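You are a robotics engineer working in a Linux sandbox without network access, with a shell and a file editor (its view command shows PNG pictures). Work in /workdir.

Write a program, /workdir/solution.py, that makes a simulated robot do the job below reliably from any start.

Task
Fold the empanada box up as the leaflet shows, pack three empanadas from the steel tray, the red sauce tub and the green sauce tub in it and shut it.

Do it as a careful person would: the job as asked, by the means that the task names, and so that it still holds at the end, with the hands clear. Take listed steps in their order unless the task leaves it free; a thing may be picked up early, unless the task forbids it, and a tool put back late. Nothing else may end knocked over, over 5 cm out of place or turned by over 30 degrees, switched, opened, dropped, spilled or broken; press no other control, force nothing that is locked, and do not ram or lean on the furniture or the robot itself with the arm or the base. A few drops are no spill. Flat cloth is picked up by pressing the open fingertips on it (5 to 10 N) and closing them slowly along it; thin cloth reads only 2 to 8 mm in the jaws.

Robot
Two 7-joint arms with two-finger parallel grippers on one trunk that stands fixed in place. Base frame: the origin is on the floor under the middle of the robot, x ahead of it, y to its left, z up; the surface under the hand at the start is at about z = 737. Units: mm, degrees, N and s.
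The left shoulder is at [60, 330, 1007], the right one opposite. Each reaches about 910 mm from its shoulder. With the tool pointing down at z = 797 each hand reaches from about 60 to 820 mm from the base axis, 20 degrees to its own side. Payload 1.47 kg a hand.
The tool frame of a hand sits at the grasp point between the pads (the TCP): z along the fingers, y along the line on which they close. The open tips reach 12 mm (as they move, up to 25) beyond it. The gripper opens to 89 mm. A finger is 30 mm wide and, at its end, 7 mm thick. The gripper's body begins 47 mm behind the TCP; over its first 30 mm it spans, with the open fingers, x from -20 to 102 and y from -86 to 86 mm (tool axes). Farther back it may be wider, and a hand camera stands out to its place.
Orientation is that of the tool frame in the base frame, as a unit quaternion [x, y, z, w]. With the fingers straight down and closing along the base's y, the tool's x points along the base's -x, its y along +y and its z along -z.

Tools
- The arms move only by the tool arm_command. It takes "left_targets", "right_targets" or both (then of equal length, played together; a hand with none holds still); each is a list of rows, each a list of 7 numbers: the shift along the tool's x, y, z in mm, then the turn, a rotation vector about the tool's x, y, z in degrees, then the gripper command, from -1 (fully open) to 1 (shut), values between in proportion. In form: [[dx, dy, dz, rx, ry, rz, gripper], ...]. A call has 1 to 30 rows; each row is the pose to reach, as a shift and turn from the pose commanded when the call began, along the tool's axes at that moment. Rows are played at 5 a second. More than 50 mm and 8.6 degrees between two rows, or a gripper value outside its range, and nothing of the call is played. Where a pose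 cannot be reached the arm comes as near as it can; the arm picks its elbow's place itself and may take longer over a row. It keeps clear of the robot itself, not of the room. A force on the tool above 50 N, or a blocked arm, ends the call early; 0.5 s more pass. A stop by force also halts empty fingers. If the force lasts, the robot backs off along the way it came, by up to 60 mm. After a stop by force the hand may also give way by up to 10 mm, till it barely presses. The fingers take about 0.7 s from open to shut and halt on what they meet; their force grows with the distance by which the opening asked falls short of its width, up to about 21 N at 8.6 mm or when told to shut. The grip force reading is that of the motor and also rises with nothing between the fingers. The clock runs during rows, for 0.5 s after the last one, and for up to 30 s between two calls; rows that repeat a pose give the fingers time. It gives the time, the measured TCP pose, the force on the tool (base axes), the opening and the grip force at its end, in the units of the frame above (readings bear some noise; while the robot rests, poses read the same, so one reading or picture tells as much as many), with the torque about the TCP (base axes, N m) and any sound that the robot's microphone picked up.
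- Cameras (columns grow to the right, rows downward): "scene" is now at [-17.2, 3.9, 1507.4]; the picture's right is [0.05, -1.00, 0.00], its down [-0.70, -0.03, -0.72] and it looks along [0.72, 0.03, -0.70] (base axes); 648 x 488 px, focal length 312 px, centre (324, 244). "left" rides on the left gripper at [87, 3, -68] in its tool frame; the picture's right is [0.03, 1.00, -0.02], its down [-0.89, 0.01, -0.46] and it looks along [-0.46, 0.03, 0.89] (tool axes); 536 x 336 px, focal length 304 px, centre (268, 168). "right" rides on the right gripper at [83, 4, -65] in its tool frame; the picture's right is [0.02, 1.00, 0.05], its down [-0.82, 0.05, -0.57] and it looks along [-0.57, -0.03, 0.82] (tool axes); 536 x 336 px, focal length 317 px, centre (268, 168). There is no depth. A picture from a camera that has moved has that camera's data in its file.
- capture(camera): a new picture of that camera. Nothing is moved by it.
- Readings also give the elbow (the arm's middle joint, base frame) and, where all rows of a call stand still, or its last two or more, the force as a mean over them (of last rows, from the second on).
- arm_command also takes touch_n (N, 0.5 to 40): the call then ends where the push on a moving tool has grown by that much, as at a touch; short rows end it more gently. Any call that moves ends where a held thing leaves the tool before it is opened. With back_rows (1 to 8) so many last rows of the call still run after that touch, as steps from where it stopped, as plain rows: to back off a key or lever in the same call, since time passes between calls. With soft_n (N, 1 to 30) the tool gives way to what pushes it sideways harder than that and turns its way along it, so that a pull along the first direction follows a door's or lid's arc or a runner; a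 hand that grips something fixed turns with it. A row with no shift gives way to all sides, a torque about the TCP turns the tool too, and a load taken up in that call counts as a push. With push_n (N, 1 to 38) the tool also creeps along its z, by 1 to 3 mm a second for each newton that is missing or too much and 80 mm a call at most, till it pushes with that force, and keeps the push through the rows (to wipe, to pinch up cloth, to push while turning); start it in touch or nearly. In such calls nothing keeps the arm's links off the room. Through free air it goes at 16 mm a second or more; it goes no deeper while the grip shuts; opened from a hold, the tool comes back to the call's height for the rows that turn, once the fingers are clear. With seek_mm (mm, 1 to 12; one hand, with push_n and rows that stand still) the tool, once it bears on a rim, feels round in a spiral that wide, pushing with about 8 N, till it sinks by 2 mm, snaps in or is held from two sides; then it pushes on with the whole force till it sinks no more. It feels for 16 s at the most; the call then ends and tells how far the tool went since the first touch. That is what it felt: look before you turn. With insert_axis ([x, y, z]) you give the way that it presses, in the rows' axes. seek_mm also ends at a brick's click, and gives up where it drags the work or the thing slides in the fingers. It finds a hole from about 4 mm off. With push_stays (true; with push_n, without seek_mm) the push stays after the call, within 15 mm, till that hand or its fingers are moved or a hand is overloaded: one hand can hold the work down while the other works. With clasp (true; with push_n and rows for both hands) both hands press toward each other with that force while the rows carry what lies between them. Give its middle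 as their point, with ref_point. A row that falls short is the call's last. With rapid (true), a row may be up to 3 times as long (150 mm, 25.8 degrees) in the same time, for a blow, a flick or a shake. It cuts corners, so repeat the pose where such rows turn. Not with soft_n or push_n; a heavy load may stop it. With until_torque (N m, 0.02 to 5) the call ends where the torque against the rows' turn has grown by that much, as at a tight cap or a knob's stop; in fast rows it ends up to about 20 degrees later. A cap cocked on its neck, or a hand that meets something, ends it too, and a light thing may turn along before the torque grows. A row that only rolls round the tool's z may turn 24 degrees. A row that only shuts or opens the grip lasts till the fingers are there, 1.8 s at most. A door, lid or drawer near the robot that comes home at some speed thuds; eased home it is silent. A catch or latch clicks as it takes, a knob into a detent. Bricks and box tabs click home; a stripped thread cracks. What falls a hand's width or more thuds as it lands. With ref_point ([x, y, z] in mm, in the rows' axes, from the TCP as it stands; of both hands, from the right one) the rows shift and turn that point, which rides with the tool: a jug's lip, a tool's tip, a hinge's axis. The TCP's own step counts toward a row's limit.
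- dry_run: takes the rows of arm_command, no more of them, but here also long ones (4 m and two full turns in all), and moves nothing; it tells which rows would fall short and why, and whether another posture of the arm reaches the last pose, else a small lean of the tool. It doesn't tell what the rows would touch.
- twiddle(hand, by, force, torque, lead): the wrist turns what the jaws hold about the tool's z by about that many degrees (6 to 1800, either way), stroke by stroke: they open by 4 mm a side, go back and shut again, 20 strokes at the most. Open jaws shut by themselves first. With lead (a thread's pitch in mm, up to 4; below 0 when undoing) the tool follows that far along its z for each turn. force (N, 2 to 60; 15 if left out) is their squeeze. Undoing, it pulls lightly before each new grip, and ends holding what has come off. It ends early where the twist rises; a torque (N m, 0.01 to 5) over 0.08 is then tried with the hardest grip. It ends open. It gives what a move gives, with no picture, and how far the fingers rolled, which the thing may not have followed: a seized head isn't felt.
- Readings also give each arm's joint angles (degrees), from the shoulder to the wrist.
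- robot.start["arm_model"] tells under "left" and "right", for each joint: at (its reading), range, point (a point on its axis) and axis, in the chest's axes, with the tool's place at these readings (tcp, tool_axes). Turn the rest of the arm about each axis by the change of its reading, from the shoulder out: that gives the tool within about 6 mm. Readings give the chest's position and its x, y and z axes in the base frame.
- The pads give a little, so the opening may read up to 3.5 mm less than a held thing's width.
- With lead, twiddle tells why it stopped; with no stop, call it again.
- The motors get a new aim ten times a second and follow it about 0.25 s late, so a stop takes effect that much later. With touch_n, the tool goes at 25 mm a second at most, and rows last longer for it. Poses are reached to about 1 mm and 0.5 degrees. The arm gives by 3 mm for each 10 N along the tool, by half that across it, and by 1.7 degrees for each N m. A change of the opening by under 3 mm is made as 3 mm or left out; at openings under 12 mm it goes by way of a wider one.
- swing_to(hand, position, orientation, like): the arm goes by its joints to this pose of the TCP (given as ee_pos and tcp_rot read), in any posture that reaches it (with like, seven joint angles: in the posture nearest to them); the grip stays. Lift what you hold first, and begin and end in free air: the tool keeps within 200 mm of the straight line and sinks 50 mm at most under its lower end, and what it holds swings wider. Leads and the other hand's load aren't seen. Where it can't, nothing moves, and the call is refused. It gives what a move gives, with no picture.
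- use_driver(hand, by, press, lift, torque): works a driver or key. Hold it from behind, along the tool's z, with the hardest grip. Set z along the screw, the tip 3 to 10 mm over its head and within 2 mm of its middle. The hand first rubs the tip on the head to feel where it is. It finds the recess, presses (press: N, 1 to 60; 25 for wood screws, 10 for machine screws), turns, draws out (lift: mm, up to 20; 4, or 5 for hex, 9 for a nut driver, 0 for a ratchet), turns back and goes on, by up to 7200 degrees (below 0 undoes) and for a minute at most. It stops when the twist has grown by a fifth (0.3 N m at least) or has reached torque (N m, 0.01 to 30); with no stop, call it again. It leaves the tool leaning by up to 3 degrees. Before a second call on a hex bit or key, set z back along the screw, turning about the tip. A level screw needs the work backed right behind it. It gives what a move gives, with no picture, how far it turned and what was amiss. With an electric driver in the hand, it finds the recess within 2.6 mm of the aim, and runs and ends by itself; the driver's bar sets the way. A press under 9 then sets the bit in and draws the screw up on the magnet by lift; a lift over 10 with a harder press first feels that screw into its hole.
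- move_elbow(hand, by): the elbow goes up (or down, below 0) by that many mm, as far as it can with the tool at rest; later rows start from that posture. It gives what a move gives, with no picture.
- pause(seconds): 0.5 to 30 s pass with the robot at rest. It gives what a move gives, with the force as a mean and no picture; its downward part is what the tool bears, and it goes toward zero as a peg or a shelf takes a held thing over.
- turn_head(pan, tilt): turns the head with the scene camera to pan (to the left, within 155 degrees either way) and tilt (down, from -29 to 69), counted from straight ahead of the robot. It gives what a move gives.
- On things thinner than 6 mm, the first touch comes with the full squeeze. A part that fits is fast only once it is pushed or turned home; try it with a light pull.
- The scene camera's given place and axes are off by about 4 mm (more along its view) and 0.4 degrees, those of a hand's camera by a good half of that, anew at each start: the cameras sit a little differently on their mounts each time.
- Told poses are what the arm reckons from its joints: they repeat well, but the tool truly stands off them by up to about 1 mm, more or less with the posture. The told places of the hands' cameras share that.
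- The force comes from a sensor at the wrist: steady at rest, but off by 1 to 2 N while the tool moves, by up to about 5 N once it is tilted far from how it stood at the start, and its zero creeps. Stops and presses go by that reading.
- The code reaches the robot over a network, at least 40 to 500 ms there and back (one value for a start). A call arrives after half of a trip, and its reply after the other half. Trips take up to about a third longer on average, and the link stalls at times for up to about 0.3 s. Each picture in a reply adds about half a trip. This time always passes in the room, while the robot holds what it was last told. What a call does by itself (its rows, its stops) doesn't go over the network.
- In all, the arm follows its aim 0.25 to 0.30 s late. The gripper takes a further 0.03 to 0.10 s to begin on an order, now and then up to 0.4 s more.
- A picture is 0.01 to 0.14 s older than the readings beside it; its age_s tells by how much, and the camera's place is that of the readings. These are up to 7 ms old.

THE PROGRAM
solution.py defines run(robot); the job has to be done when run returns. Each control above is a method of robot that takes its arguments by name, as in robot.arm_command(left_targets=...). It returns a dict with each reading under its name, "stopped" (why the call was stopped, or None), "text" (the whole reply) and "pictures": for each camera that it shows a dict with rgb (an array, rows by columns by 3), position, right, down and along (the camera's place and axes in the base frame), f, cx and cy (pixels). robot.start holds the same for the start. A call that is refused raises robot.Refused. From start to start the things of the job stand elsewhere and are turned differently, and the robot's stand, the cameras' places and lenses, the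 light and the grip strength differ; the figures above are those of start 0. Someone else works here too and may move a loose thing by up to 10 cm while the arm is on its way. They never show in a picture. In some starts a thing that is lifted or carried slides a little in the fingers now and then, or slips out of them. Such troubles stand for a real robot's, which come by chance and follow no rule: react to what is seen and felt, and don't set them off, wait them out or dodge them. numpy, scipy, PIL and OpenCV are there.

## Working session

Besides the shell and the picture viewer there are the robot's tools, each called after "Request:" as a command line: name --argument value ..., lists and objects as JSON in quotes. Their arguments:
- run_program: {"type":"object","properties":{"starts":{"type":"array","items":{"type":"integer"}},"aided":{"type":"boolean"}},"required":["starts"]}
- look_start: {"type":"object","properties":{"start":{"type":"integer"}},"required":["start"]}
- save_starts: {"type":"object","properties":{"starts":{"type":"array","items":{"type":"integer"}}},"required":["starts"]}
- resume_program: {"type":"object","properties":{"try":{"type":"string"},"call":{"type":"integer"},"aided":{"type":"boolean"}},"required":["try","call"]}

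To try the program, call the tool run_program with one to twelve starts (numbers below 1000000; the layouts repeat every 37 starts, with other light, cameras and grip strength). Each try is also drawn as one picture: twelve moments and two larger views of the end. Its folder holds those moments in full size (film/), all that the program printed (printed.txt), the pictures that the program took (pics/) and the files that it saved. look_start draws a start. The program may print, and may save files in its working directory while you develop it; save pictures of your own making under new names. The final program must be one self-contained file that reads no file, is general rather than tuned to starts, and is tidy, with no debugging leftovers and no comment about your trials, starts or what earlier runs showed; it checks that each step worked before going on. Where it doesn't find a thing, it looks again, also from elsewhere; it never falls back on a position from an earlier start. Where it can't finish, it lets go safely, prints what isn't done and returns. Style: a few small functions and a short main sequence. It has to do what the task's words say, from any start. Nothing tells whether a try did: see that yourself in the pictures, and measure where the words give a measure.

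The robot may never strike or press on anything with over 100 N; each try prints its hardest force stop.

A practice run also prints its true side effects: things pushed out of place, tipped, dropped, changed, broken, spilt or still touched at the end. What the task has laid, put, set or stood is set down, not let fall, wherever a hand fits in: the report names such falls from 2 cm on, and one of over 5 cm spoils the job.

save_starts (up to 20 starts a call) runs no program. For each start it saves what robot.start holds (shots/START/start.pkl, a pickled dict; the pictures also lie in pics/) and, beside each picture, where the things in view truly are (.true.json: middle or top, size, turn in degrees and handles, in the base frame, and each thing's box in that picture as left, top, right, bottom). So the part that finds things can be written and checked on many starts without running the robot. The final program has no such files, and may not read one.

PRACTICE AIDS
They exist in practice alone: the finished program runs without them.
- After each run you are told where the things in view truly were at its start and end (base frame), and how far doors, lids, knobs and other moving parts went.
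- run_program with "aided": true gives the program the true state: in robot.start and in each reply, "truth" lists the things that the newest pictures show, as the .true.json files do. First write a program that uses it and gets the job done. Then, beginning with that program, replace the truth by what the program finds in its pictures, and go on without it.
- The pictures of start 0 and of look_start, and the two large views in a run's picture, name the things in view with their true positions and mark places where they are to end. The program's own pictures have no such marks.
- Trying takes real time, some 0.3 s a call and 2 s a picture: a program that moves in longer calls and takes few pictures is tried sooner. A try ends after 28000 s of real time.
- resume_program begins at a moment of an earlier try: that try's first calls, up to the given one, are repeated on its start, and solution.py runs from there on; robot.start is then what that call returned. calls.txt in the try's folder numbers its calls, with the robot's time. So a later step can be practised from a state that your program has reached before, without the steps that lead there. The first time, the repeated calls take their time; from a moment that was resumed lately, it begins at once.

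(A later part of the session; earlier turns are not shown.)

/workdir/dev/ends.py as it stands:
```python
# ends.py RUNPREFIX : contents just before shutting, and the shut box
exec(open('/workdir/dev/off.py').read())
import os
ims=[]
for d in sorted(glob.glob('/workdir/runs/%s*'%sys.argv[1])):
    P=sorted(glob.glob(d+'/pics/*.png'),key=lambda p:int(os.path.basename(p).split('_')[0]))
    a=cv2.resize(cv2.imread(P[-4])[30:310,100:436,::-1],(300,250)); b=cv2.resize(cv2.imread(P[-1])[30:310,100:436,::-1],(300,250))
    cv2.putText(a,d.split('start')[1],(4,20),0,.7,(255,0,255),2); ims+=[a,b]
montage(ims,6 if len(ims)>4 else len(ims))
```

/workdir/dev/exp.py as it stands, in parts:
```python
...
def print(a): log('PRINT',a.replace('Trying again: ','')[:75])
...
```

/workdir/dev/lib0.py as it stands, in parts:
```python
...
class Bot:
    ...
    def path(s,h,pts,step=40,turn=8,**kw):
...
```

Request:
run_program --starts '[32,34,35,36,69,70,63,2022,2026,2028,2029]'

```text
start 32: the program ran to its end; ended at 979 s after 486 calls; force stops 0; side effects: none; picture: runs/123_start32/film.png
truly, at the start (base frame, mm): empanada box middle [584.0, 298.0, 738.0], turned 0.0 degrees; empanada middle [632.0, -80.0, 756.0], turned 14.0 degrees; empanada box inside top [584.0, 300.0, 739.0], turned 0.0 degrees; empanada middle [646.0, -15.0, 756.0], turned 8.0 degrees; empanada middle [666.0, -141.0, 756.0], turned 24.0 degrees; sauce tub middle [638.0, -221.0, 756.0], turned 15.0 degrees; sauce tub middle [718.0, -186.0, 756.0], turned -82.0 degrees; empanada box left front ear middle [446.0, 170.0, 738.0], turned to -0.0 degrees (shut 90.0, open 0.0); empanada box wall top middle [584.0, 141.0, 738.0], turned to -0.0 degrees (shut 90.0, open 0.0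); empanada box front wall middle [584.0, 170.0, 738.0], turned to -0.0 degrees (shut 90.0, open 0.0); empanada box left side middle [446.0, 298.0, 738.0], turned to 0.0 degrees (shut 90.0, open 0.0); empanada box inner wall middle [584.0, 112.0, 738.0], turned to 0.0 degrees (shut 90.0, open 0.0); steel tray middle [656.0, -107.0, 743.0], turned 22.0 degrees; empanada box left back ear middle [446.0, 425.0, 738.0], turned to 0.0 degrees (shut 90.0, open 0.0); empanada box right front ear middle [722.0, 170.0, 738.0], turned to -0.0 degrees (shut 90.0, open 0.0); empanada box back wall middle [584.0, 426.0, 738.0], turned to -0.0 degrees (shut 90.0, open 0.0)
truly, at the end (base frame, mm): empanada box middle [473.0, 191.0, 738.0], turned 7.0 degrees; empanada box inside top [473.0, 192.0, 739.0], turned 7.0 degrees; empanada box back wall middle [460.0, 291.0, 765.0], turned to 87.8 degrees (shut 90.0, open 0.0)
truly, parts that move: empanada box left front ear turns from 90 (shut) to 0 (open) degrees: -0 at the start, -27.7 to 147.8 on the way, 89.6 at the end; empanada box wall top turns from 90 (shut) to 0 (open) degrees: -0 at the start, -3.6 to 91 on the way, 87.1 at the end; empanada box front wall turns from 90 (shut) to 0 (open) degrees: -0 at the start, -10 to 90.5 on the way, 89.5 at the end; empanada box left side turns from 90 (shut) to 0 (open) degrees: 0 at the start, 0 to 150.1 on the way, 90.2 at the end; empanada box inner wall turns from 90 (shut) to 0 (open) degrees: 0 at the start, -3 to 103.5 on the way, 92.1 at the end; empanada box left back ear turns from 90 (shut) to 0 (open) degrees: 0 at the start, -27.7 to 151.1 on the way, 89.5 at the end; empanada box right front ear turns from 90 (shut) to 0 (open) degrees: -0 at the start, -4.5 to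 146.2 on the way, 89.6 at the end; empanada box back wall turns from 90 (shut) to 0 (open) degrees: -0 at the start, -1.2 to 90.5 on the way, 87.8 at the end

start 34: the program ran to its end; ended at 1120 s after 475 calls; force stops 0; side effects: none; picture: runs/123_start34/film.png
truly, at the start (base frame, mm): empanada box middle [441.0, 141.0, 732.0], turned -19.0 degrees; empanada middle [443.0, -199.0, 750.0], turned 104.0 degrees; empanada box inside top [441.0, 142.0, 733.0], turned -19.0 degrees; empanada middle [511.0, -173.0, 750.0], turned 93.0 degrees; empanada middle [370.0, -149.0, 750.0], turned -96.0 degrees; sauce tub middle [576.0, -246.0, 750.0], turned 89.0 degrees; sauce tub middle [601.0, -175.0, 750.0], turned -6.0 degrees; empanada box right back ear middle [609.0, 214.0, 732.0], turned to 0.0 degrees (shut 90.0, open 0.0); empanada box right side middle [569.0, 97.0, 732.0], turned to 0.0 degrees (shut 90.0, open 0.0); empanada box back wall middle [481.0, 259.0, 732.0], turned to -0.0 degrees (shut 90.0, open 0.0); box leaflet middle [835.0, 186.0, 864.0], turned -88.0 degrees; empanada box right lid wing middle [642.0, 337.0, 732.0], turned to 0.0 degrees (shut 90.0, open 0.0); empanada box right front ear middle [529.0, -19.0, 732.0], turned to -0.0 degrees (shut 90.0, open 0.0); empanada box lid middle [521.0, 374.0, 732.0], turned to 0.0 degrees (shut 90.0, open 0.0); steel tray middle [475.0, -181.0, 737.0], turned 78.0 degrees; empanada box front wall middle [401.0, 23.0, 732.0], turned to -0.0 degrees (shut 90.0, open 0.0)
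truly, at the end (base frame, mm): empanada box middle [395.0, 88.0, 732.0], turned -1.0 degrees; empanada box inside top [395.0, 89.0, 733.0], turned -1.0 degrees
truly, parts that move: empanada box right back ear turns from 90 (shut) to 0 (open) degrees: 0 at the start, -1.5 to 152.5 on the way, 89.5 at the end; empanada box right side turns from 90 (shut) to 0 (open) degrees: 0 at the start, 0 to 144.2 on the way, 89.7 at the end; empanada box back wall turns from 90 (shut) to 0 (open) degrees: -0 at the start, -4.3 to 90.4 on the way, 87.9 at the end; empanada box right lid wing turns from 90 (shut) to 0 (open) degrees: 0 at the start, 0 to 152.3 on the way, 90 at the end; empanada box right front ear turns from 90 (shut) to 0 (open) degrees: -0 at the start, -4 to 148.5 on the way, 89.6 at the end; empanada box lid turns from 90 (shut) to 0 (open) degrees: 0 at the start, -2.6 to 92.6 on the way, 92.6 at the end; empanada box front wall turns from 90 (shut) to 0 (open) degrees: -0 at the start, -10.1 to 90.4 on the way, 89.5 at the end; empanada box left lid wing turns from 90 (shut) to 0 (open) degrees: 0 at the start, -0.2 to 149.8 on the way, 88.6 at the end

start 35: the program ran to its end; ended at 1081 s after 474 calls; force stops 0; side effects: none; picture: runs/123_start35/film.png
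truly, at the start (base frame, mm): empanada box middle [479.0, 194.0, 749.0], turned -9.0 degrees; empanada middle [461.0, -172.0, 765.0], turned 87.0 degrees; empanada box inside top [479.0, 196.0, 750.0], turned -9.0 degrees; empanada middle [533.0, -164.0, 765.0], turned 84.0 degrees; empanada middle [396.0, -152.0, 765.0], turned 87.0 degrees; sauce tub middle [352.0, -90.0, 766.0], turned 110.0 degrees; sauce tub middle [322.0, -206.0, 766.0], turned -121.0 degrees; empanada box front wall middle [459.0, 73.0, 749.0], turned to -0.0 degrees (shut 90.0, open 0.0); empanada box wall top middle [455.0, 45.0, 749.0], turned to -0.0 degrees (shut 90.0, open 0.0); empanada box inner wall middle [450.0, 18.0, 749.0], turned to 0.0 degrees (shut 90.0, open 0.0); empanada box left front ear middle [328.0, 93.0, 749.0], turned to -0.0 degrees (shut 90.0, open 0.0); empanada box left side middle [347.0, 216.0, 749.0], turned to 0.0 degrees (shut 90.0, open 0.0); empanada box right front ear middle [590.0, 50.0, 749.0], turned to -0.0 degrees (shut 90.0, open 0.0); empanada box right side middle [610.0, 173.0, 749.0], turned to 0.0 degrees (shut 90.0, open 0.0); steel tray middle [433.0, -159.0, 754.0], turned -98.0 degrees; empanada box back wall middle [499.0, 316.0, 749.0], turned to -0.0 degrees (shut 90.0, open 0.0)
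truly, at the end (base frame, mm): empanada box middle [384.0, 90.0, 749.0], turned -5.0 degrees; empanada box inside top [385.0, 91.0, 750.0], turned -5.0 degrees; sauce tub middle [371.0, 37.0, 765.0], turned 180.0 degrees
truly, parts that move: empanada box front wall turns from 90 (shut) to 0 (open) degrees: -0 at the start, -10.4 to 90.5 on the way, 89.5 at the end; empanada box wall top turns from 90 (shut) to 0 (open) degrees: -0 at the start, -4.4 to 94.4 on the way, 86.5 at the end; empanada box inner wall turns from 90 (shut) to 0 (open) degrees: 0 at the start, -3.7 to 102.9 on the way, 92.7 at the end; empanada box left front ear turns from 90 (shut) to 0 (open) degrees: -0 at the start, -27.7 to 148.1 on the way, 89.6 at the end; empanada box left side turns from 90 (shut) to 0 (open) degrees: 0 at the start, 0 to 149.8 on the way, 90.1 at the end; empanada box right front ear turns from 90 (shut) to 0 (open) degrees: -0 at the start, -4.2 to 148.2 on the way, 89.6 at the end; empanada box right side turns from 90 (shut) to 0 (open) degrees: 0 at the start, -0.4 to 144.1 on the way, 90.2 at the end; empanada box back wall turns from 90 (shut) to 0 (open) degrees: -0 at the start, -3.9 to 90.5 on the way, 87.7 at the end
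Trying again: the right hand could not go on: it fell short.

start 36: the program ran to its end; ended at 980 s after 466 calls; force stops 0; side effects: none; picture: runs/123_start36/film.png
truly, at the start (base frame, mm): empanada box middle [555.0, 174.0, 744.0], turned 13.0 degrees; empanada middle [604.0, -222.0, 761.0], turned -118.0 degrees; empanada box inside top [554.0, 175.0, 745.0], turned 13.0 degrees; empanada middle [540.0, -185.0, 761.0], turned -132.0 degrees; empanada middle [489.0, -142.0, 761.0], turned -126.0 degrees; sauce tub middle [464.0, -60.0, 761.0], turned -168.0 degrees; sauce tub middle [406.0, -139.0, 761.0], turned -71.0 degrees; steel tray middle [517.0, -167.0, 749.0], turned -128.0 degrees; empanada box left side middle [430.0, 146.0, 744.0], turned to 0.0 degrees (shut 90.0, open 0.0); empanada box left front ear middle [458.0, 25.0, 744.0], turned to -0.0 degrees (shut 90.0, open 0.0); empanada box inner wall middle [595.0, -6.0, 744.0], turned to -0.0 degrees (shut 90.0, open 0.0); empanada box left back ear middle [403.0, 268.0, 744.0], turned to 0.0 degrees (shut 90.0, open 0.0); empanada box front wall middle [582.0, 51.0, 744.0], turned to -0.0 degrees (shut 90.0, open 0.0); empanada box wall top middle [589.0, 22.0, 744.0], turned to -0.0 degrees (shut 90.0, open 0.0); empanada box back wall middle [527.0, 297.0, 744.0], turned to -0.0 degrees (shut 90.0, open 0.0)
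truly, at the end (base frame, mm): empanada box middle [415.0, 145.0, 744.0], turned 5.0 degrees; empanada box inside top [415.0, 147.0, 745.0], turned 5.0 degrees; sauce tub middle [416.0, 90.0, 759.0], turned -74.0 degrees
truly, parts that move: empanada box left side turns from 90 (shut) to 0 (open) degrees: 0 at the start, 0 to 149.9 on the way, 90 at the end; empanada box left front ear turns from 90 (shut) to 0 (open) degrees: -0 at the start, -27.7 to 147.1 on the way, 89.6 at the end; empanada box inner wall turns from 90 (shut) to 0 (open) degrees: -0 at the start, -3.4 to 105.3 on the way, 93.2 at the end; empanada box left back ear turns from 90 (shut) to 0 (open) degrees: 0 at the start, -27.7 to 151.6 on the way, 89.5 at the end; empanada box front wall turns from 90 (shut) to 0 (open) degrees: -0 at the start, -10.8 to 90.5 on the way, 89.5 at the end; empanada box wall top turns from 90 (shut) to 0 (open) degrees: -0 at the start, -4 to 95.7 on the way, 86 at the end; empanada box back wall turns from 90 (shut) to 0 (open) degrees: -0 at the start, -4.3 to 90.5 on the way, 87.8 at the end; empanada box left lid wing turns from 90 (shut) to 0 (open) degrees: 0 at the start, 0 to 150.3 on the way, 88.8 at the end

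start 69: the program ran to its end; ended at 1195 s after 502 calls; force stops 0; side effects: none; picture: runs/123_start69/film.png
truly, at the start (base frame, mm): empanada box middle [584.0, 298.0, 738.0], turned 0.0 degrees; empanada middle [632.0, -80.0, 756.0], turned 14.0 degrees; empanada box inside top [584.0, 300.0, 739.0], turned 0.0 degrees; empanada middle [646.0, -15.0, 756.0], turned 8.0 degrees; empanada middle [666.0, -141.0, 756.0], turned 24.0 degrees; sauce tub middle [638.0, -221.0, 756.0], turned 15.0 degrees; sauce tub middle [718.0, -186.0, 756.0], turned -82.0 degrees; empanada box left front ear middle [446.0, 170.0, 738.0], turned to -0.0 degrees (shut 90.0, open 0.0); empanada box left side middle [446.0, 298.0, 738.0], turned to 0.0 degrees (shut 90.0, open 0.0); empanada box front wall middle [584.0, 170.0, 738.0], turned to -0.0 degrees (shut 90.0, open 0.0); empanada box wall top middle [584.0, 141.0, 738.0], turned to -0.0 degrees (shut 90.0, open 0.0); empanada box inner wall middle [584.0, 112.0, 738.0], turned to 0.0 degrees (shut 90.0, open 0.0); empanada box left back ear middle [446.0, 425.0, 738.0], turned to 0.0 degrees (shut 90.0, open 0.0); steel tray middle [656.0, -107.0, 743.0], turned 22.0 degrees; empanada box back wall middle [584.0, 426.0, 738.0], turned to -0.0 degrees (shut 90.0, open 0.0)
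truly, at the end (base frame, mm): empanada box middle [478.0, 190.0, 738.0], turned 7.0 degrees; empanada box inside top [477.0, 191.0, 739.0], turned 7.0 degrees; empanada box back wall middle [465.0, 291.0, 765.0], turned to 87.8 degrees (shut 90.0, open 0.0)
truly, parts that move: empanada box left front ear turns from 90 (shut) to 0 (open) degrees: -0 at the start, -27.7 to 145.2 on the way, 89.6 at the end; empanada box left side turns from 90 (shut) to 0 (open) degrees: 0 at the start, 0 to 150.1 on the way, 89.9 at the end; empanada box front wall turns from 90 (shut) to 0 (open) degrees: -0 at the start, -10.6 to 90.5 on the way, 89.5 at the end; empanada box wall top turns from 90 (shut) to 0 (open) degrees: -0 at the start, -3.8 to 96.6 on the way, 86.2 at the end; empanada box inner wall turns from 90 (shut) to 0 (open) degrees: 0 at the start, -3.1 to 106.1 on the way, 93 at the end; empanada box left back ear turns from 90 (shut) to 0 (open) degrees: 0 at the start, -27.7 to 150.1 on the way, 89.5 at the end; empanada box back wall turns from 90 (shut) to 0 (open) degrees: -0 at the start, -1.8 to 90.5 on the way, 87.8 at the end; empanada box left lid wing turns from 90 (shut) to 0 (open) degrees: 0 at the start, -0.1 to 149.5 on the way, 88.4 at the end

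start 70: the program ran to its end; ended at 947 s after 483 calls; force stops 0; side effects: none; picture: runs/123_start70/film.png
truly, at the start (base frame, mm): empanada box middle [487.0, 328.0, 744.0], turned -12.0 degrees; empanada middle [448.0, -110.0, 761.0], turned -169.0 degrees; empanada box inside top [487.0, 330.0, 745.0], turned -12.0 degrees; empanada middle [393.0, 30.0, 761.0], turned 28.0 degrees; empanada middle [427.0, -42.0, 761.0], turned 15.0 degrees; sauce tub middle [513.0, -161.0, 762.0], turned 131.0 degrees; sauce tub middle [436.0, -185.0, 762.0], turned 22.0 degrees; steel tray middle [443.0, -61.0, 749.0], turned 19.0 degrees; empanada box left front ear middle [333.0, 234.0, 744.0], turned to -0.0 degrees (shut 90.0, open 0.0); empanada box front wall middle [461.0, 207.0, 744.0], turned to -0.0 degrees (shut 90.0, open 0.0); empanada box wall top middle [455.0, 180.0, 744.0], turned to -0.0 degrees (shut 90.0, open 0.0); empanada box inner wall middle [449.0, 153.0, 744.0], turned to -0.0 degrees (shut 90.0, open 0.0); empanada box left side middle [359.0, 356.0, 744.0], turned to 0.0 degrees (shut 90.0, open 0.0); empanada box right front ear middle [588.0, 178.0, 744.0], turned to -0.0 degrees (shut 90.0, open 0.0); empanada box right side middle [615.0, 301.0, 744.0], turned to 0.0 degrees (shut 90.0, open 0.0); empanada box left back ear middle [386.0, 477.0, 744.0], turned to 0.0 degrees (shut 90.0, open 0.0)
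truly, at the end (base frame, mm): empanada box middle [402.0, 263.0, 744.0], turned 3.0 degrees; empanada box inside top [402.0, 264.0, 745.0], turned 3.0 degrees; empanada box back wall middle [398.0, 363.0, 769.0], turned to 87.7 degrees (shut 90.0, open 0.0); empanada box left back ear middle [319.0, 356.0, 769.0], turned to 89.5 degrees (shut 90.0, open 0.0); empanada box right back ear middle [476.0, 363.0, 769.0], turned to 89.5 degrees (shut 90.0, open 0.0); empanada box lid middle [402.0, 269.0, 794.0], turned to 92.8 degrees (shut 90.0, open 0.0)
truly, parts that move: empanada box left front ear turns from 90 (shut) to 0 (open) degrees: -0 at the start, -26.4 to 147.4 on the way, 89.6 at the end; empanada box front wall turns from 90 (shut) to 0 (open) degrees: -0 at the start, -11.1 to 90.5 on the way, 89.5 at the end; empanada box wall top turns from 90 (shut) to 0 (open) degrees: -0 at the start, -4.5 to 95.7 on the way, 86.6 at the end; empanada box inner wall turns from 90 (shut) to 0 (open) degrees: -0 at the start, -3.9 to 104.1 on the way, 92.6 at the end; empanada box left side turns from 90 (shut) to 0 (open) degrees: 0 at the start, 0 to 148.4 on the way, 89.9 at the end; empanada box right front ear turns from 90 (shut) to 0 (open) degrees: -0 at the start, -3.4 to 146.8 on the way, 89.6 at the end; empanada box right side turns from 90 (shut) to 0 (open) degrees: 0 at the start, -0.1 to 143.9 on the way, 89.8 at the end; empanada box left back ear turns from 90 (shut) to 0 (open) degrees: 0 at the start, -26.3 to 152.9 on the way, 89.5 at the end

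start 63: the program ran to its end; ended at 1160 s after 507 calls; force stops 0; side effects: none; picture: runs/123_start63/film.png
truly, at the start (base frame, mm): empanada box middle [546.0, 226.0, 747.0], turned 21.0 degrees; empanada middle [431.0, -148.0, 764.0], turned 89.0 degrees; empanada box inside top [546.0, 227.0, 748.0], turned 21.0 degrees; empanada middle [565.0, -156.0, 764.0], turned -125.0 degrees; empanada middle [501.0, -131.0, 764.0], turned -103.0 degrees; sauce tub middle [640.0, -217.0, 765.0], turned 81.0 degrees; sauce tub middle [652.0, -102.0, 765.0], turned 54.0 degrees; empanada box left side middle [426.0, 180.0, 747.0], turned to 0.0 degrees (shut 90.0, open 0.0); steel tray middle [536.0, -154.0, 752.0], turned 88.0 degrees; empanada box left front ear middle [468.0, 69.0, 747.0], turned to -0.0 degrees (shut 90.0, open 0.0); empanada box left back ear middle [384.0, 294.0, 747.0], turned to 0.0 degrees (shut 90.0, open 0.0); empanada box front wall middle [589.0, 110.0, 747.0], turned to -0.0 degrees (shut 90.0, open 0.0); empanada box wall top middle [600.0, 81.0, 747.0], turned to -0.0 degrees (shut 90.0, open 0.0); empanada box inner wall middle [611.0, 52.0, 747.0], turned to -0.0 degrees (shut 90.0, open 0.0); empanada box back wall middle [503.0, 341.0, 747.0], turned to -0.0 degrees (shut 90.0, open 0.0); empanada box right side middle [666.0, 271.0, 747.0], turned to -0.0 degrees (shut 90.0, open 0.0)
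truly, at the end (base frame, mm): empanada box middle [465.0, 118.0, 747.0], turned -13.0 degrees; empanada box inside top [465.0, 119.0, 748.0], turned -13.0 degrees
truly, parts that move: empanada box left side turns from 90 (shut) to 0 (open) degrees: 0 at the start, 0 to 152.7 on the way, 90.2 at the end; empanada box left front ear turns from 90 (shut) to 0 (open) degrees: -0 at the start, -38.6 to 148.2 on the way, 89.6 at the end; empanada box left back ear turns from 90 (shut) to 0 (open) degrees: 0 at the start, -38.4 to 151 on the way, 89.5 at the end; empanada box front wall turns from 90 (shut) to 0 (open) degrees: -0 at the start, -10.5 to 90.4 on the way, 89.5 at the end; empanada box wall top turns from 90 (shut) to 0 (open) degrees: -0 at the start, -3.2 to 92 on the way, 87.1 at the end; empanada box inner wall turns from 90 (shut) to 0 (open) degrees: -0 at the start, -2.6 to 101.2 on the way, 92.1 at the end; empanada box back wall turns from 90 (shut) to 0 (open) degrees: -0 at the start, -2.4 to 90.4 on the way, 87.9 at the end; empanada box right side turns from 90 (shut) to 0 (open) degrees: -0 at the start, -0.1 to 144 on the way, 89.7 at the end
Trying again: a finger did not get down beside the empanada.

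start 2022: the program ran to its end; ended at 1073 s after 495 calls; force stops 0; side effects: none; picture: runs/123_start2022/film.png
truly, at the start (base frame, mm): empanada box middle [471.0, 175.0, 745.0], turned -17.0 degrees; empanada middle [521.0, -120.0, 764.0], turned 98.0 degrees; empanada box inside top [472.0, 176.0, 746.0], turned -17.0 degrees; empanada middle [389.0, -151.0, 764.0], turned 103.0 degrees; empanada middle [459.0, -145.0, 764.0], turned 99.0 degrees; sauce tub middle [578.0, -72.0, 765.0], turned 121.0 degrees; sauce tub middle [602.0, -142.0, 764.0], turned 92.0 degrees; steel tray middle [488.0, -139.0, 751.0], turned 103.0 degrees; empanada box left side middle [341.0, 216.0, 745.0], turned to -0.0 degrees (shut 90.0, open 0.0); empanada box back wall middle [510.0, 296.0, 745.0], turned to 0.0 degrees (shut 90.0, open 0.0); empanada box left back ear middle [379.0, 335.0, 745.0], turned to 0.0 degrees (shut 90.0, open 0.0); empanada box front wall middle [433.0, 53.0, 745.0], turned to 0.0 degrees (shut 90.0, open 0.0); empanada box left front ear middle [304.0, 95.0, 745.0], turned to -0.0 degrees (shut 90.0, open 0.0); empanada box wall top middle [424.0, 24.0, 745.0], turned to -0.1 degrees (shut 90.0, open 0.0); empanada box right side middle [601.0, 134.0, 745.0], turned to 0.0 degrees (shut 90.0, open 0.0); empanada box inner wall middle [415.0, -5.0, 745.0], turned to -0.0 degrees (shut 90.0, open 0.0)
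truly, at the end (base frame, mm): empanada box middle [361.0, 119.0, 745.0], turned -4.0 degrees; empanada middle [421.0, 90.0, 761.0], turned 81.0 degrees; empanada box inside top [361.0, 120.0, 746.0], turned -4.0 degrees; empanada middle [298.0, 99.0, 761.0], turned -99.0 degrees; empanada middle [367.0, 177.0, 761.0], turned 169.0 degrees; sauce tub middle [352.0, 62.0, 761.0], turned 148.0 degrees
truly, parts that move: empanada box left side turns from 90 (shut) to 0 (open) degrees: -0 at the start, -0 to 151.5 on the way, 90.1 at the end; empanada box back wall turns from 90 (shut) to 0 (open) degrees: 0 at the start, -4.4 to 90.4 on the way, 87.9 at the end; empanada box left back ear turns from 90 (shut) to 0 (open) degrees: 0 at the start, -32.9 to 151.6 on the way, 89.5 at the end; empanada box front wall turns from 90 (shut) to 0 (open) degrees: 0 at the start, -9.4 to 90.5 on the way, 89.5 at the end; empanada box left front ear turns from 90 (shut) to 0 (open) degrees: -0 at the start, -33 to 147.3 on the way, 89.6 at the end; empanada box wall top turns from 90 (shut) to 0 (open) degrees: -0.1 at the start, -3.1 to 98.2 on the way, 86.3 at the end; empanada box right side turns from 90 (shut) to 0 (open) degrees: 0 at the start, 0 to 143.9 on the way, 90 at the end; empanada box inner wall turns from 90 (shut) to 0 (open) degrees: -0 at the start, -2.5 to 104.2 on the way, 93 at the end

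start 2026: the program ran to its end; ended at 964 s after 486 calls; force stops 0; side effects: none; picture: runs/123_start2026/film.png
truly, at the start (base frame, mm): empanada box middle [445.0, 422.0, 734.0], turned 5.0 degrees; empanada middle [554.0, 75.0, 752.0], turned -83.0 degrees; empanada box inside top [445.0, 423.0, 735.0], turned 5.0 degrees; empanada middle [486.0, 78.0, 752.0], turned 106.0 degrees; empanada middle [418.0, 94.0, 752.0], turned 90.0 degrees; sauce tub middle [629.0, 83.0, 753.0], turned 23.0 degrees; sauce tub middle [625.0, 2.0, 753.0], turned 78.0 degrees; steel tray middle [518.0, 77.0, 739.0], turned 82.0 degrees; empanada box front wall middle [456.0, 300.0, 734.0], turned to -0.0 degrees (shut 90.0, open 0.0); empanada box left side middle [321.0, 411.0, 734.0], turned to 0.0 degrees (shut 90.0, open 0.0); empanada box wall top middle [458.0, 270.0, 734.0], turned to -0.0 degrees (shut 90.0, open 0.0); empanada box left front ear middle [332.0, 292.0, 734.0], turned to -0.0 degrees (shut 90.0, open 0.0); empanada box inner wall middle [461.0, 240.0, 734.0], turned to -0.0 degrees (shut 90.0, open 0.0); empanada box right side middle [569.0, 433.0, 734.0], turned to 0.0 degrees (shut 90.0, open 0.0); empanada box right front ear middle [579.0, 314.0, 734.0], turned to -0.0 degrees (shut 90.0, open 0.0); empanada box back wall middle [434.0, 544.0, 734.0], turned to -0.0 degrees (shut 90.0, open 0.0)
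truly, at the end (base frame, mm): empanada box middle [350.0, 327.0, 734.0], turned 14.0 degrees; empanada middle [409.0, 319.0, 751.0], turned 100.0 degrees; empanada box inside top [350.0, 328.0, 735.0], turned 14.0 degrees; empanada middle [302.0, 291.0, 751.0], turned -81.0 degrees; empanada middle [337.0, 383.0, 751.0], turned -171.0 degrees; sauce tub middle [361.0, 275.0, 751.0], turned 23.0 degrees; sauce tub middle [351.0, 327.0, 751.0], turned 111.0 degrees; empanada box right back ear middle [393.0, 433.0, 762.0], turned to 89.5 degrees (shut 90.0, open 0.0); empanada box back wall middle [327.0, 420.0, 762.0], turned to 87.9 degrees (shut 90.0, open 0.0); empanada box lid middle [349.0, 332.0, 789.0], turned to 92.9 degrees (shut 90.0, open 0.0); empanada box left back ear middle [263.0, 400.0, 762.0], turned to 89.5 degrees (shut 90.0, open 0.0); empanada box right side middle [444.0, 350.0, 762.0], turned to 89.7 degrees (shut 90.0, open 0.0)
truly, parts that move: empanada box front wall turns from 90 (shut) to 0 (open) degrees: -0 at the start, -10.3 to 90.5 on the way, 89.5 at the end; empanada box left side turns from 90 (shut) to 0 (open) degrees: 0 at the start, 0 to 150.7 on the way, 90.1 at the end; empanada box wall top turns from 90 (shut) to 0 (open) degrees: -0 at the start, -3.4 to 92.5 on the way, 86.1 at the end; empanada box left front ear turns from 90 (shut) to 0 (open) degrees: -0 at the start, -29.7 to 149.9 on the way, 89.6 at the end; empanada box inner wall turns from 90 (shut) to 0 (open) degrees: -0 at the start, -2.8 to 103 on the way, 93.1 at the end; empanada box right side turns from 90 (shut) to 0 (open) degrees: 0 at the start, 0 to 144.2 on the way, 89.7 at the end; empanada box right front ear turns from 90 (shut) to 0 (open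) degrees: -0 at the start, -4.5 to 145.7 on the way, 89.6 at the end; empanada box back wall turns from 90 (shut) to 0 (open) degrees: -0 at the start, -1.8 to 90.4 on the way, 87.9 at the end

start 2028: the program ran to its end; ended at 1017 s after 471 calls; force stops 0; side effects: none; picture: runs/123_start2028/film.png
truly, at the start (base frame, mm): empanada box middle [514.0, 219.0, 739.0], turned -11.0 degrees; empanada middle [431.0, -144.0, 756.0], turned -139.0 degrees; empanada box inside top [515.0, 220.0, 740.0], turned -11.0 degrees; empanada middle [534.0, -246.0, 756.0], turned -138.0 degrees; empanada middle [462.0, -206.0, 756.0], turned -156.0 degrees; sauce tub middle [358.0, -117.0, 757.0], turned 14.0 degrees; sauce tub middle [425.0, -61.0, 757.0], turned -167.0 degrees; steel tray middle [461.0, -172.0, 743.0], turned -145.0 degrees; empanada box left side middle [390.0, 243.0, 739.0], turned to 0.0 degrees (shut 90.0, open 0.0); empanada box left front ear middle [366.0, 119.0, 739.0], turned to -0.0 degrees (shut 90.0, open 0.0); empanada box front wall middle [490.0, 91.0, 739.0], turned to -0.0 degrees (shut 90.0, open 0.0); empanada box wall top middle [484.0, 61.0, 739.0], turned to -0.0 degrees (shut 90.0, open 0.0); empanada box inner wall middle [478.0, 31.0, 739.0], turned to -0.0 degrees (shut 90.0, open 0.0); empanada box left back ear middle [414.0, 369.0, 739.0], turned to 0.0 degrees (shut 90.0, open 0.0); empanada box back wall middle [539.0, 346.0, 739.0], turned to -0.0 degrees (shut 90.0, open 0.0); empanada box right side middle [639.0, 195.0, 739.0], turned to 0.0 degrees (shut 90.0, open 0.0)
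truly, at the end (base frame, mm): empanada box middle [435.0, 151.0, 739.0], turned -6.0 degrees; empanada box inside top [435.0, 152.0, 740.0], turned -6.0 degrees
truly, parts that move: empanada box left side turns from 90 (shut) to 0 (open) degrees: 0 at the start, 0 to 150.3 on the way, 89.8 at the end; empanada box left front ear turns from 90 (shut) to 0 (open) degrees: -0 at the start, -27.7 to 146.8 on the way, 89.6 at the end; empanada box front wall turns from 90 (shut) to 0 (open) degrees: -0 at the start, -9.1 to 90.4 on the way, 89.5 at the end; empanada box wall top turns from 90 (shut) to 0 (open) degrees: -0 at the start, -3.2 to 93.1 on the way, 87.4 at the end; empanada box inner wall turns from 90 (shut) to 0 (open) degrees: -0 at the start, -2.6 to 98.6 on the way, 91.9 at the end; empanada box left back ear turns from 90 (shut) to 0 (open) degrees: 0 at the start, -27.8 to 150.9 on the way, 89.5 at the end; empanada box back wall turns from 90 (shut) to 0 (open) degrees: -0 at the start, -0.9 to 90.4 on the way, 87.9 at the end; empanada box right side turns from 90 (shut) to 0 (open) degrees: 0 at the start, 0 to 144.2 on the way, 89.7 at the end

start 2029: the program ran to its end; ended at 1067 s after 476 calls; force stops 0; side effects: none; picture: runs/123_start2029/film.png
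truly, at the start (base frame, mm): empanada box middle [569.0, 145.0, 734.0], turned -26.0 degrees; empanada middle [558.0, -232.0, 751.0], turned 120.0 degrees; empanada box inside top [570.0, 146.0, 735.0], turned -26.0 degrees; empanada middle [494.0, -273.0, 751.0], turned 106.0 degrees; empanada middle [426.0, -259.0, 751.0], turned 106.0 degrees; sauce tub middle [631.0, -233.0, 751.0], turned -108.0 degrees; sauce tub middle [580.0, -152.0, 751.0], turned -100.0 degrees; empanada box front wall middle [514.0, 33.0, 734.0], turned to -0.0 degrees (shut 90.0, open 0.0); empanada box wall top middle [501.0, 6.0, 734.0], turned to -0.0 degrees (shut 90.0, open 0.0); empanada box left front ear middle [395.0, 92.0, 734.0], turned to -0.0 degrees (shut 90.0, open 0.0); empanada box inner wall middle [488.0, -20.0, 734.0], turned to -0.0 degrees (shut 90.0, open 0.0); empanada box left side middle [449.0, 204.0, 734.0], turned to 0.0 degrees (shut 90.0, open 0.0); steel tray middle [515.0, -245.0, 739.0], turned 119.0 degrees; empanada box right front ear middle [634.0, -25.0, 734.0], turned to -0.0 degrees (shut 90.0, open 0.0); empanada box right side middle [689.0, 87.0, 734.0], turned to 0.0 degrees (shut 90.0, open 0.0); empanada box back wall middle [624.0, 257.0, 734.0], turned to -0.0 degrees (shut 90.0, open 0.0)
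truly, at the end (base frame, mm): empanada box middle [446.0, 81.0, 734.0], turned -7.0 degrees; empanada middle [505.0, 46.0, 749.0], turned 81.0 degrees; empanada box inside top [446.0, 82.0, 735.0], turned -7.0 degrees; sauce tub middle [444.0, 28.0, 749.0], turned -16.0 degrees
truly, parts that move: empanada box front wall turns from 90 (shut) to 0 (open) degrees: -0 at the start, -9.9 to 90.5 on the way, 89.5 at the end; empanada box wall top turns from 90 (shut) to 0 (open) degrees: -0 at the start, -3.7 to 96.8 on the way, 86.2 at the end; empanada box left front ear turns from 90 (shut) to 0 (open) degrees: -0 at the start, -27.7 to 148.7 on the way, 89.6 at the end; empanada box inner wall turns from 90 (shut) to 0 (open) degrees: -0 at the start, -3.1 to 105.7 on the way, 93 at the end; empanada box left side turns from 90 (shut) to 0 (open) degrees: 0 at the start, 0 to 149.9 on the way, 90.1 at the end; empanada box right front ear turns from 90 (shut) to 0 (open) degrees: -0 at the start, -4.3 to 146.8 on the way, 89.6 at the end; empanada box right side turns from 90 (shut) to 0 (open) degrees: 0 at the start, -0.2 to 143.8 on the way, 89.7 at the end; empanada box back wall turns from 90 (shut) to 0 (open) degrees: -0 at the start, -0.8 to 90.5 on the way, 87.8 at the end
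```

```bash
cd /workdir; cmp solution.py solution_123.py && echo same; grep -H . runs/123_*/printed.txt | cut -c1-120; python3 dev/ends.py 123; grep -nE "open\(|pickle|imwrite|truth|print\(|import " solution.py; grep -nE "#" solution.py | grep -v -- '-----' | cut -c1-120; grep -niE "\b(trial|earlier|run [0-9]|start [0-9]|debug|todo:)" solution.py
```

```text
same
runs/123_start35/printed.txt:Trying again: the right hand could not go on: it fell short.
runs/123_start63/printed.txt:Trying again: a finger did not get down beside the empanada.
6:import re
7:from contextlib import contextmanager, suppress
8:from copy import deepcopy
9:from itertools import product
11:import cv2
12:import numpy as np
13:from scipy.spatial.transform import Rotation
303:            print(f'Trying again: {trouble}.')
1488:        print(f'The box is not {undone}: {trouble}.')
16:OPEN = 89.0          # widest gap of the jaws
17:HALF_FINGER = 15.0   # half the width of a finger
18:CARD = 2.2           # thickness of the card
21:TABLE = 737.0        # rough height of the table, until it has been touched
22:PLATFORM = 160.0     # how far the robot's own platform reaches ahead
23:PAN, TILT = 14, 52   # the head's turn toward the work
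27:SET = 0.59           # share of a bend that a crease keeps
28:LINKED = {'front': {'top': 1, 'inner': 1}, 'back': {'lid': 0.9},   # creases that bend along with another
180:        while todo:
```

View /workdir/pics/a.png

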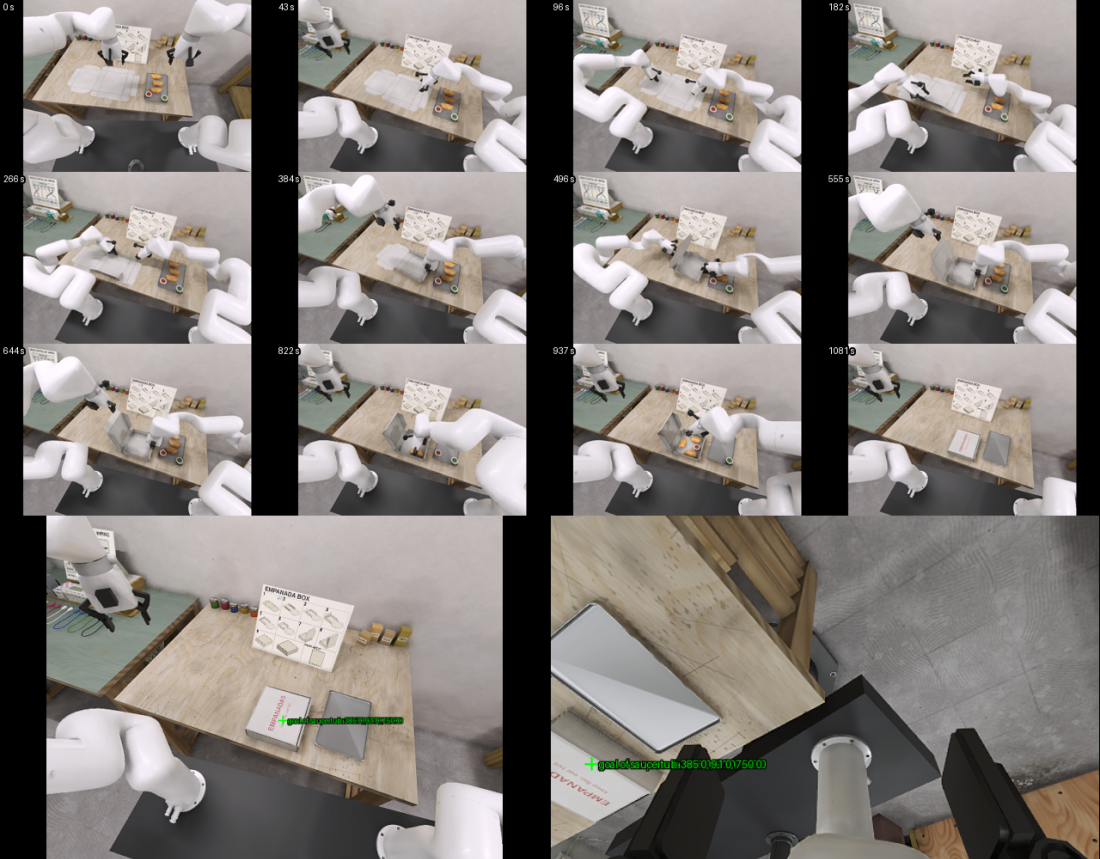

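```bash
cd /workdir && cmp solution.py solution_123.py && echo same; ls -d runs/*_start{63,69,70,2022,2026,2028,2029,34,35,36} | tr '\n' ' '; echo; python3 - <<'E'
import glob,os,re
for d in sorted(glob.glob('runs/123_*')):
    P=sorted(glob.glob(d+'/pics/*.png'),key=lambda p:int(os.path.basename(p).split('_')[0]))
    s=''.join(os.path.basename(p).split('_')[1][0] for p in P)[14:]
    print(d[9:],'hand pictures per packing round',[len(x) for x in s.split('s') if len(x)>2])
E
python3 - <<'E'
import cv2
a=cv2.imread('/workdir/runs/123_start35/film.png'); f=1100/a.shape[1]; cv2.imwrite('/workdir/pics/a.png',cv2.resize(a,None,fx=f,fy=f,interpolation=cv2.INTER_AREA))
E
```

```text
same
runs/123_start2022 runs/123_start2026 runs/123_start2028 runs/123_start2029 runs/123_start34 runs/123_start35 runs/123_start36 runs/123_start63 runs/123_start69 runs/123_start70 
start2022 hand pictures per packing round [5, 5, 5, 4, 4]
start2026 hand pictures per packing round [5, 5, 5, 4, 4]
start2028 hand pictures per packing round [5, 5, 5, 4, 4]
start2029 hand pictures per packing round [5, 5, 5, 4, 4]
start32 hand pictures per packing round [5, 5, 5, 4, 4]
start34 hand pictures per packing round [5, 5, 5, 4, 4]
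start35 hand pictures per packing round [5, 5, 5, 4, 4]
start36 hand pictures per packing round [5, 5, 5, 4, 4]
start63 hand pictures per packing round [5, 4, 5, 5, 4, 5]
start69 hand pictures per packing round [5, 5, 5, 4, 4]
start70 hand pictures per packing round [5, 5, 5, 4, 4]
```

View /workdir/pics/a.png

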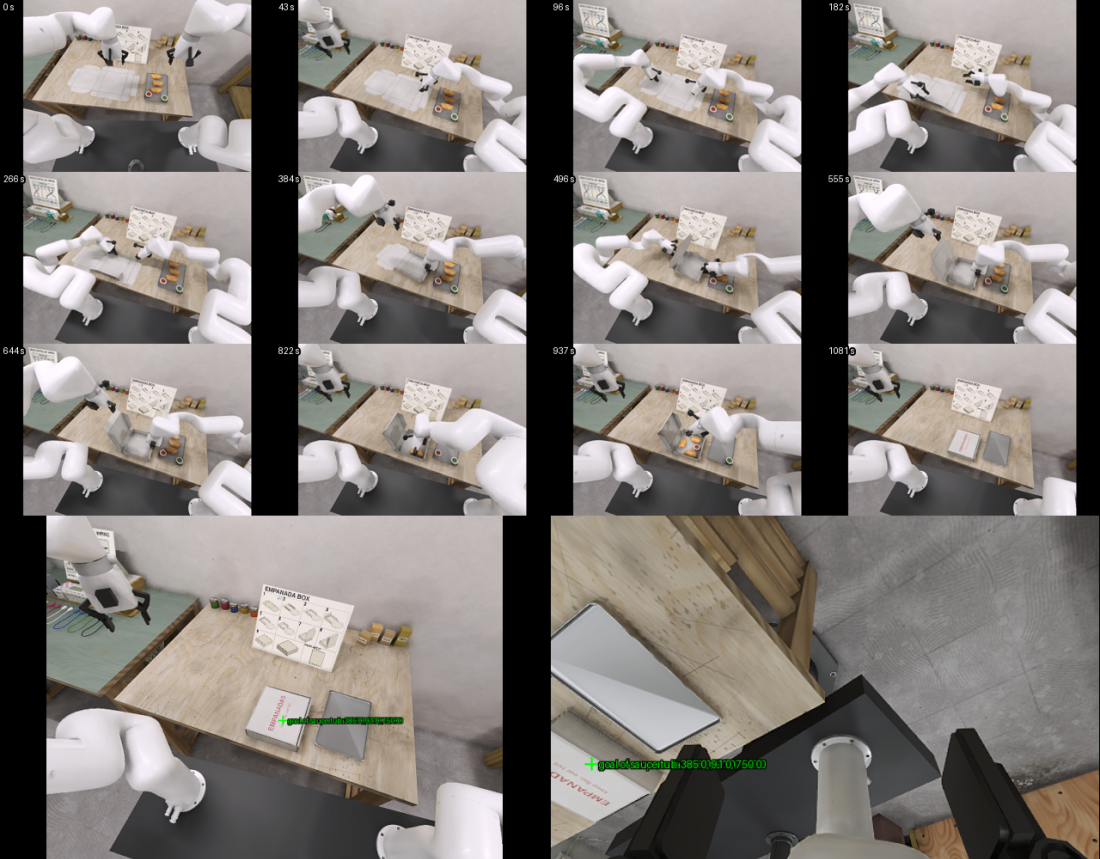

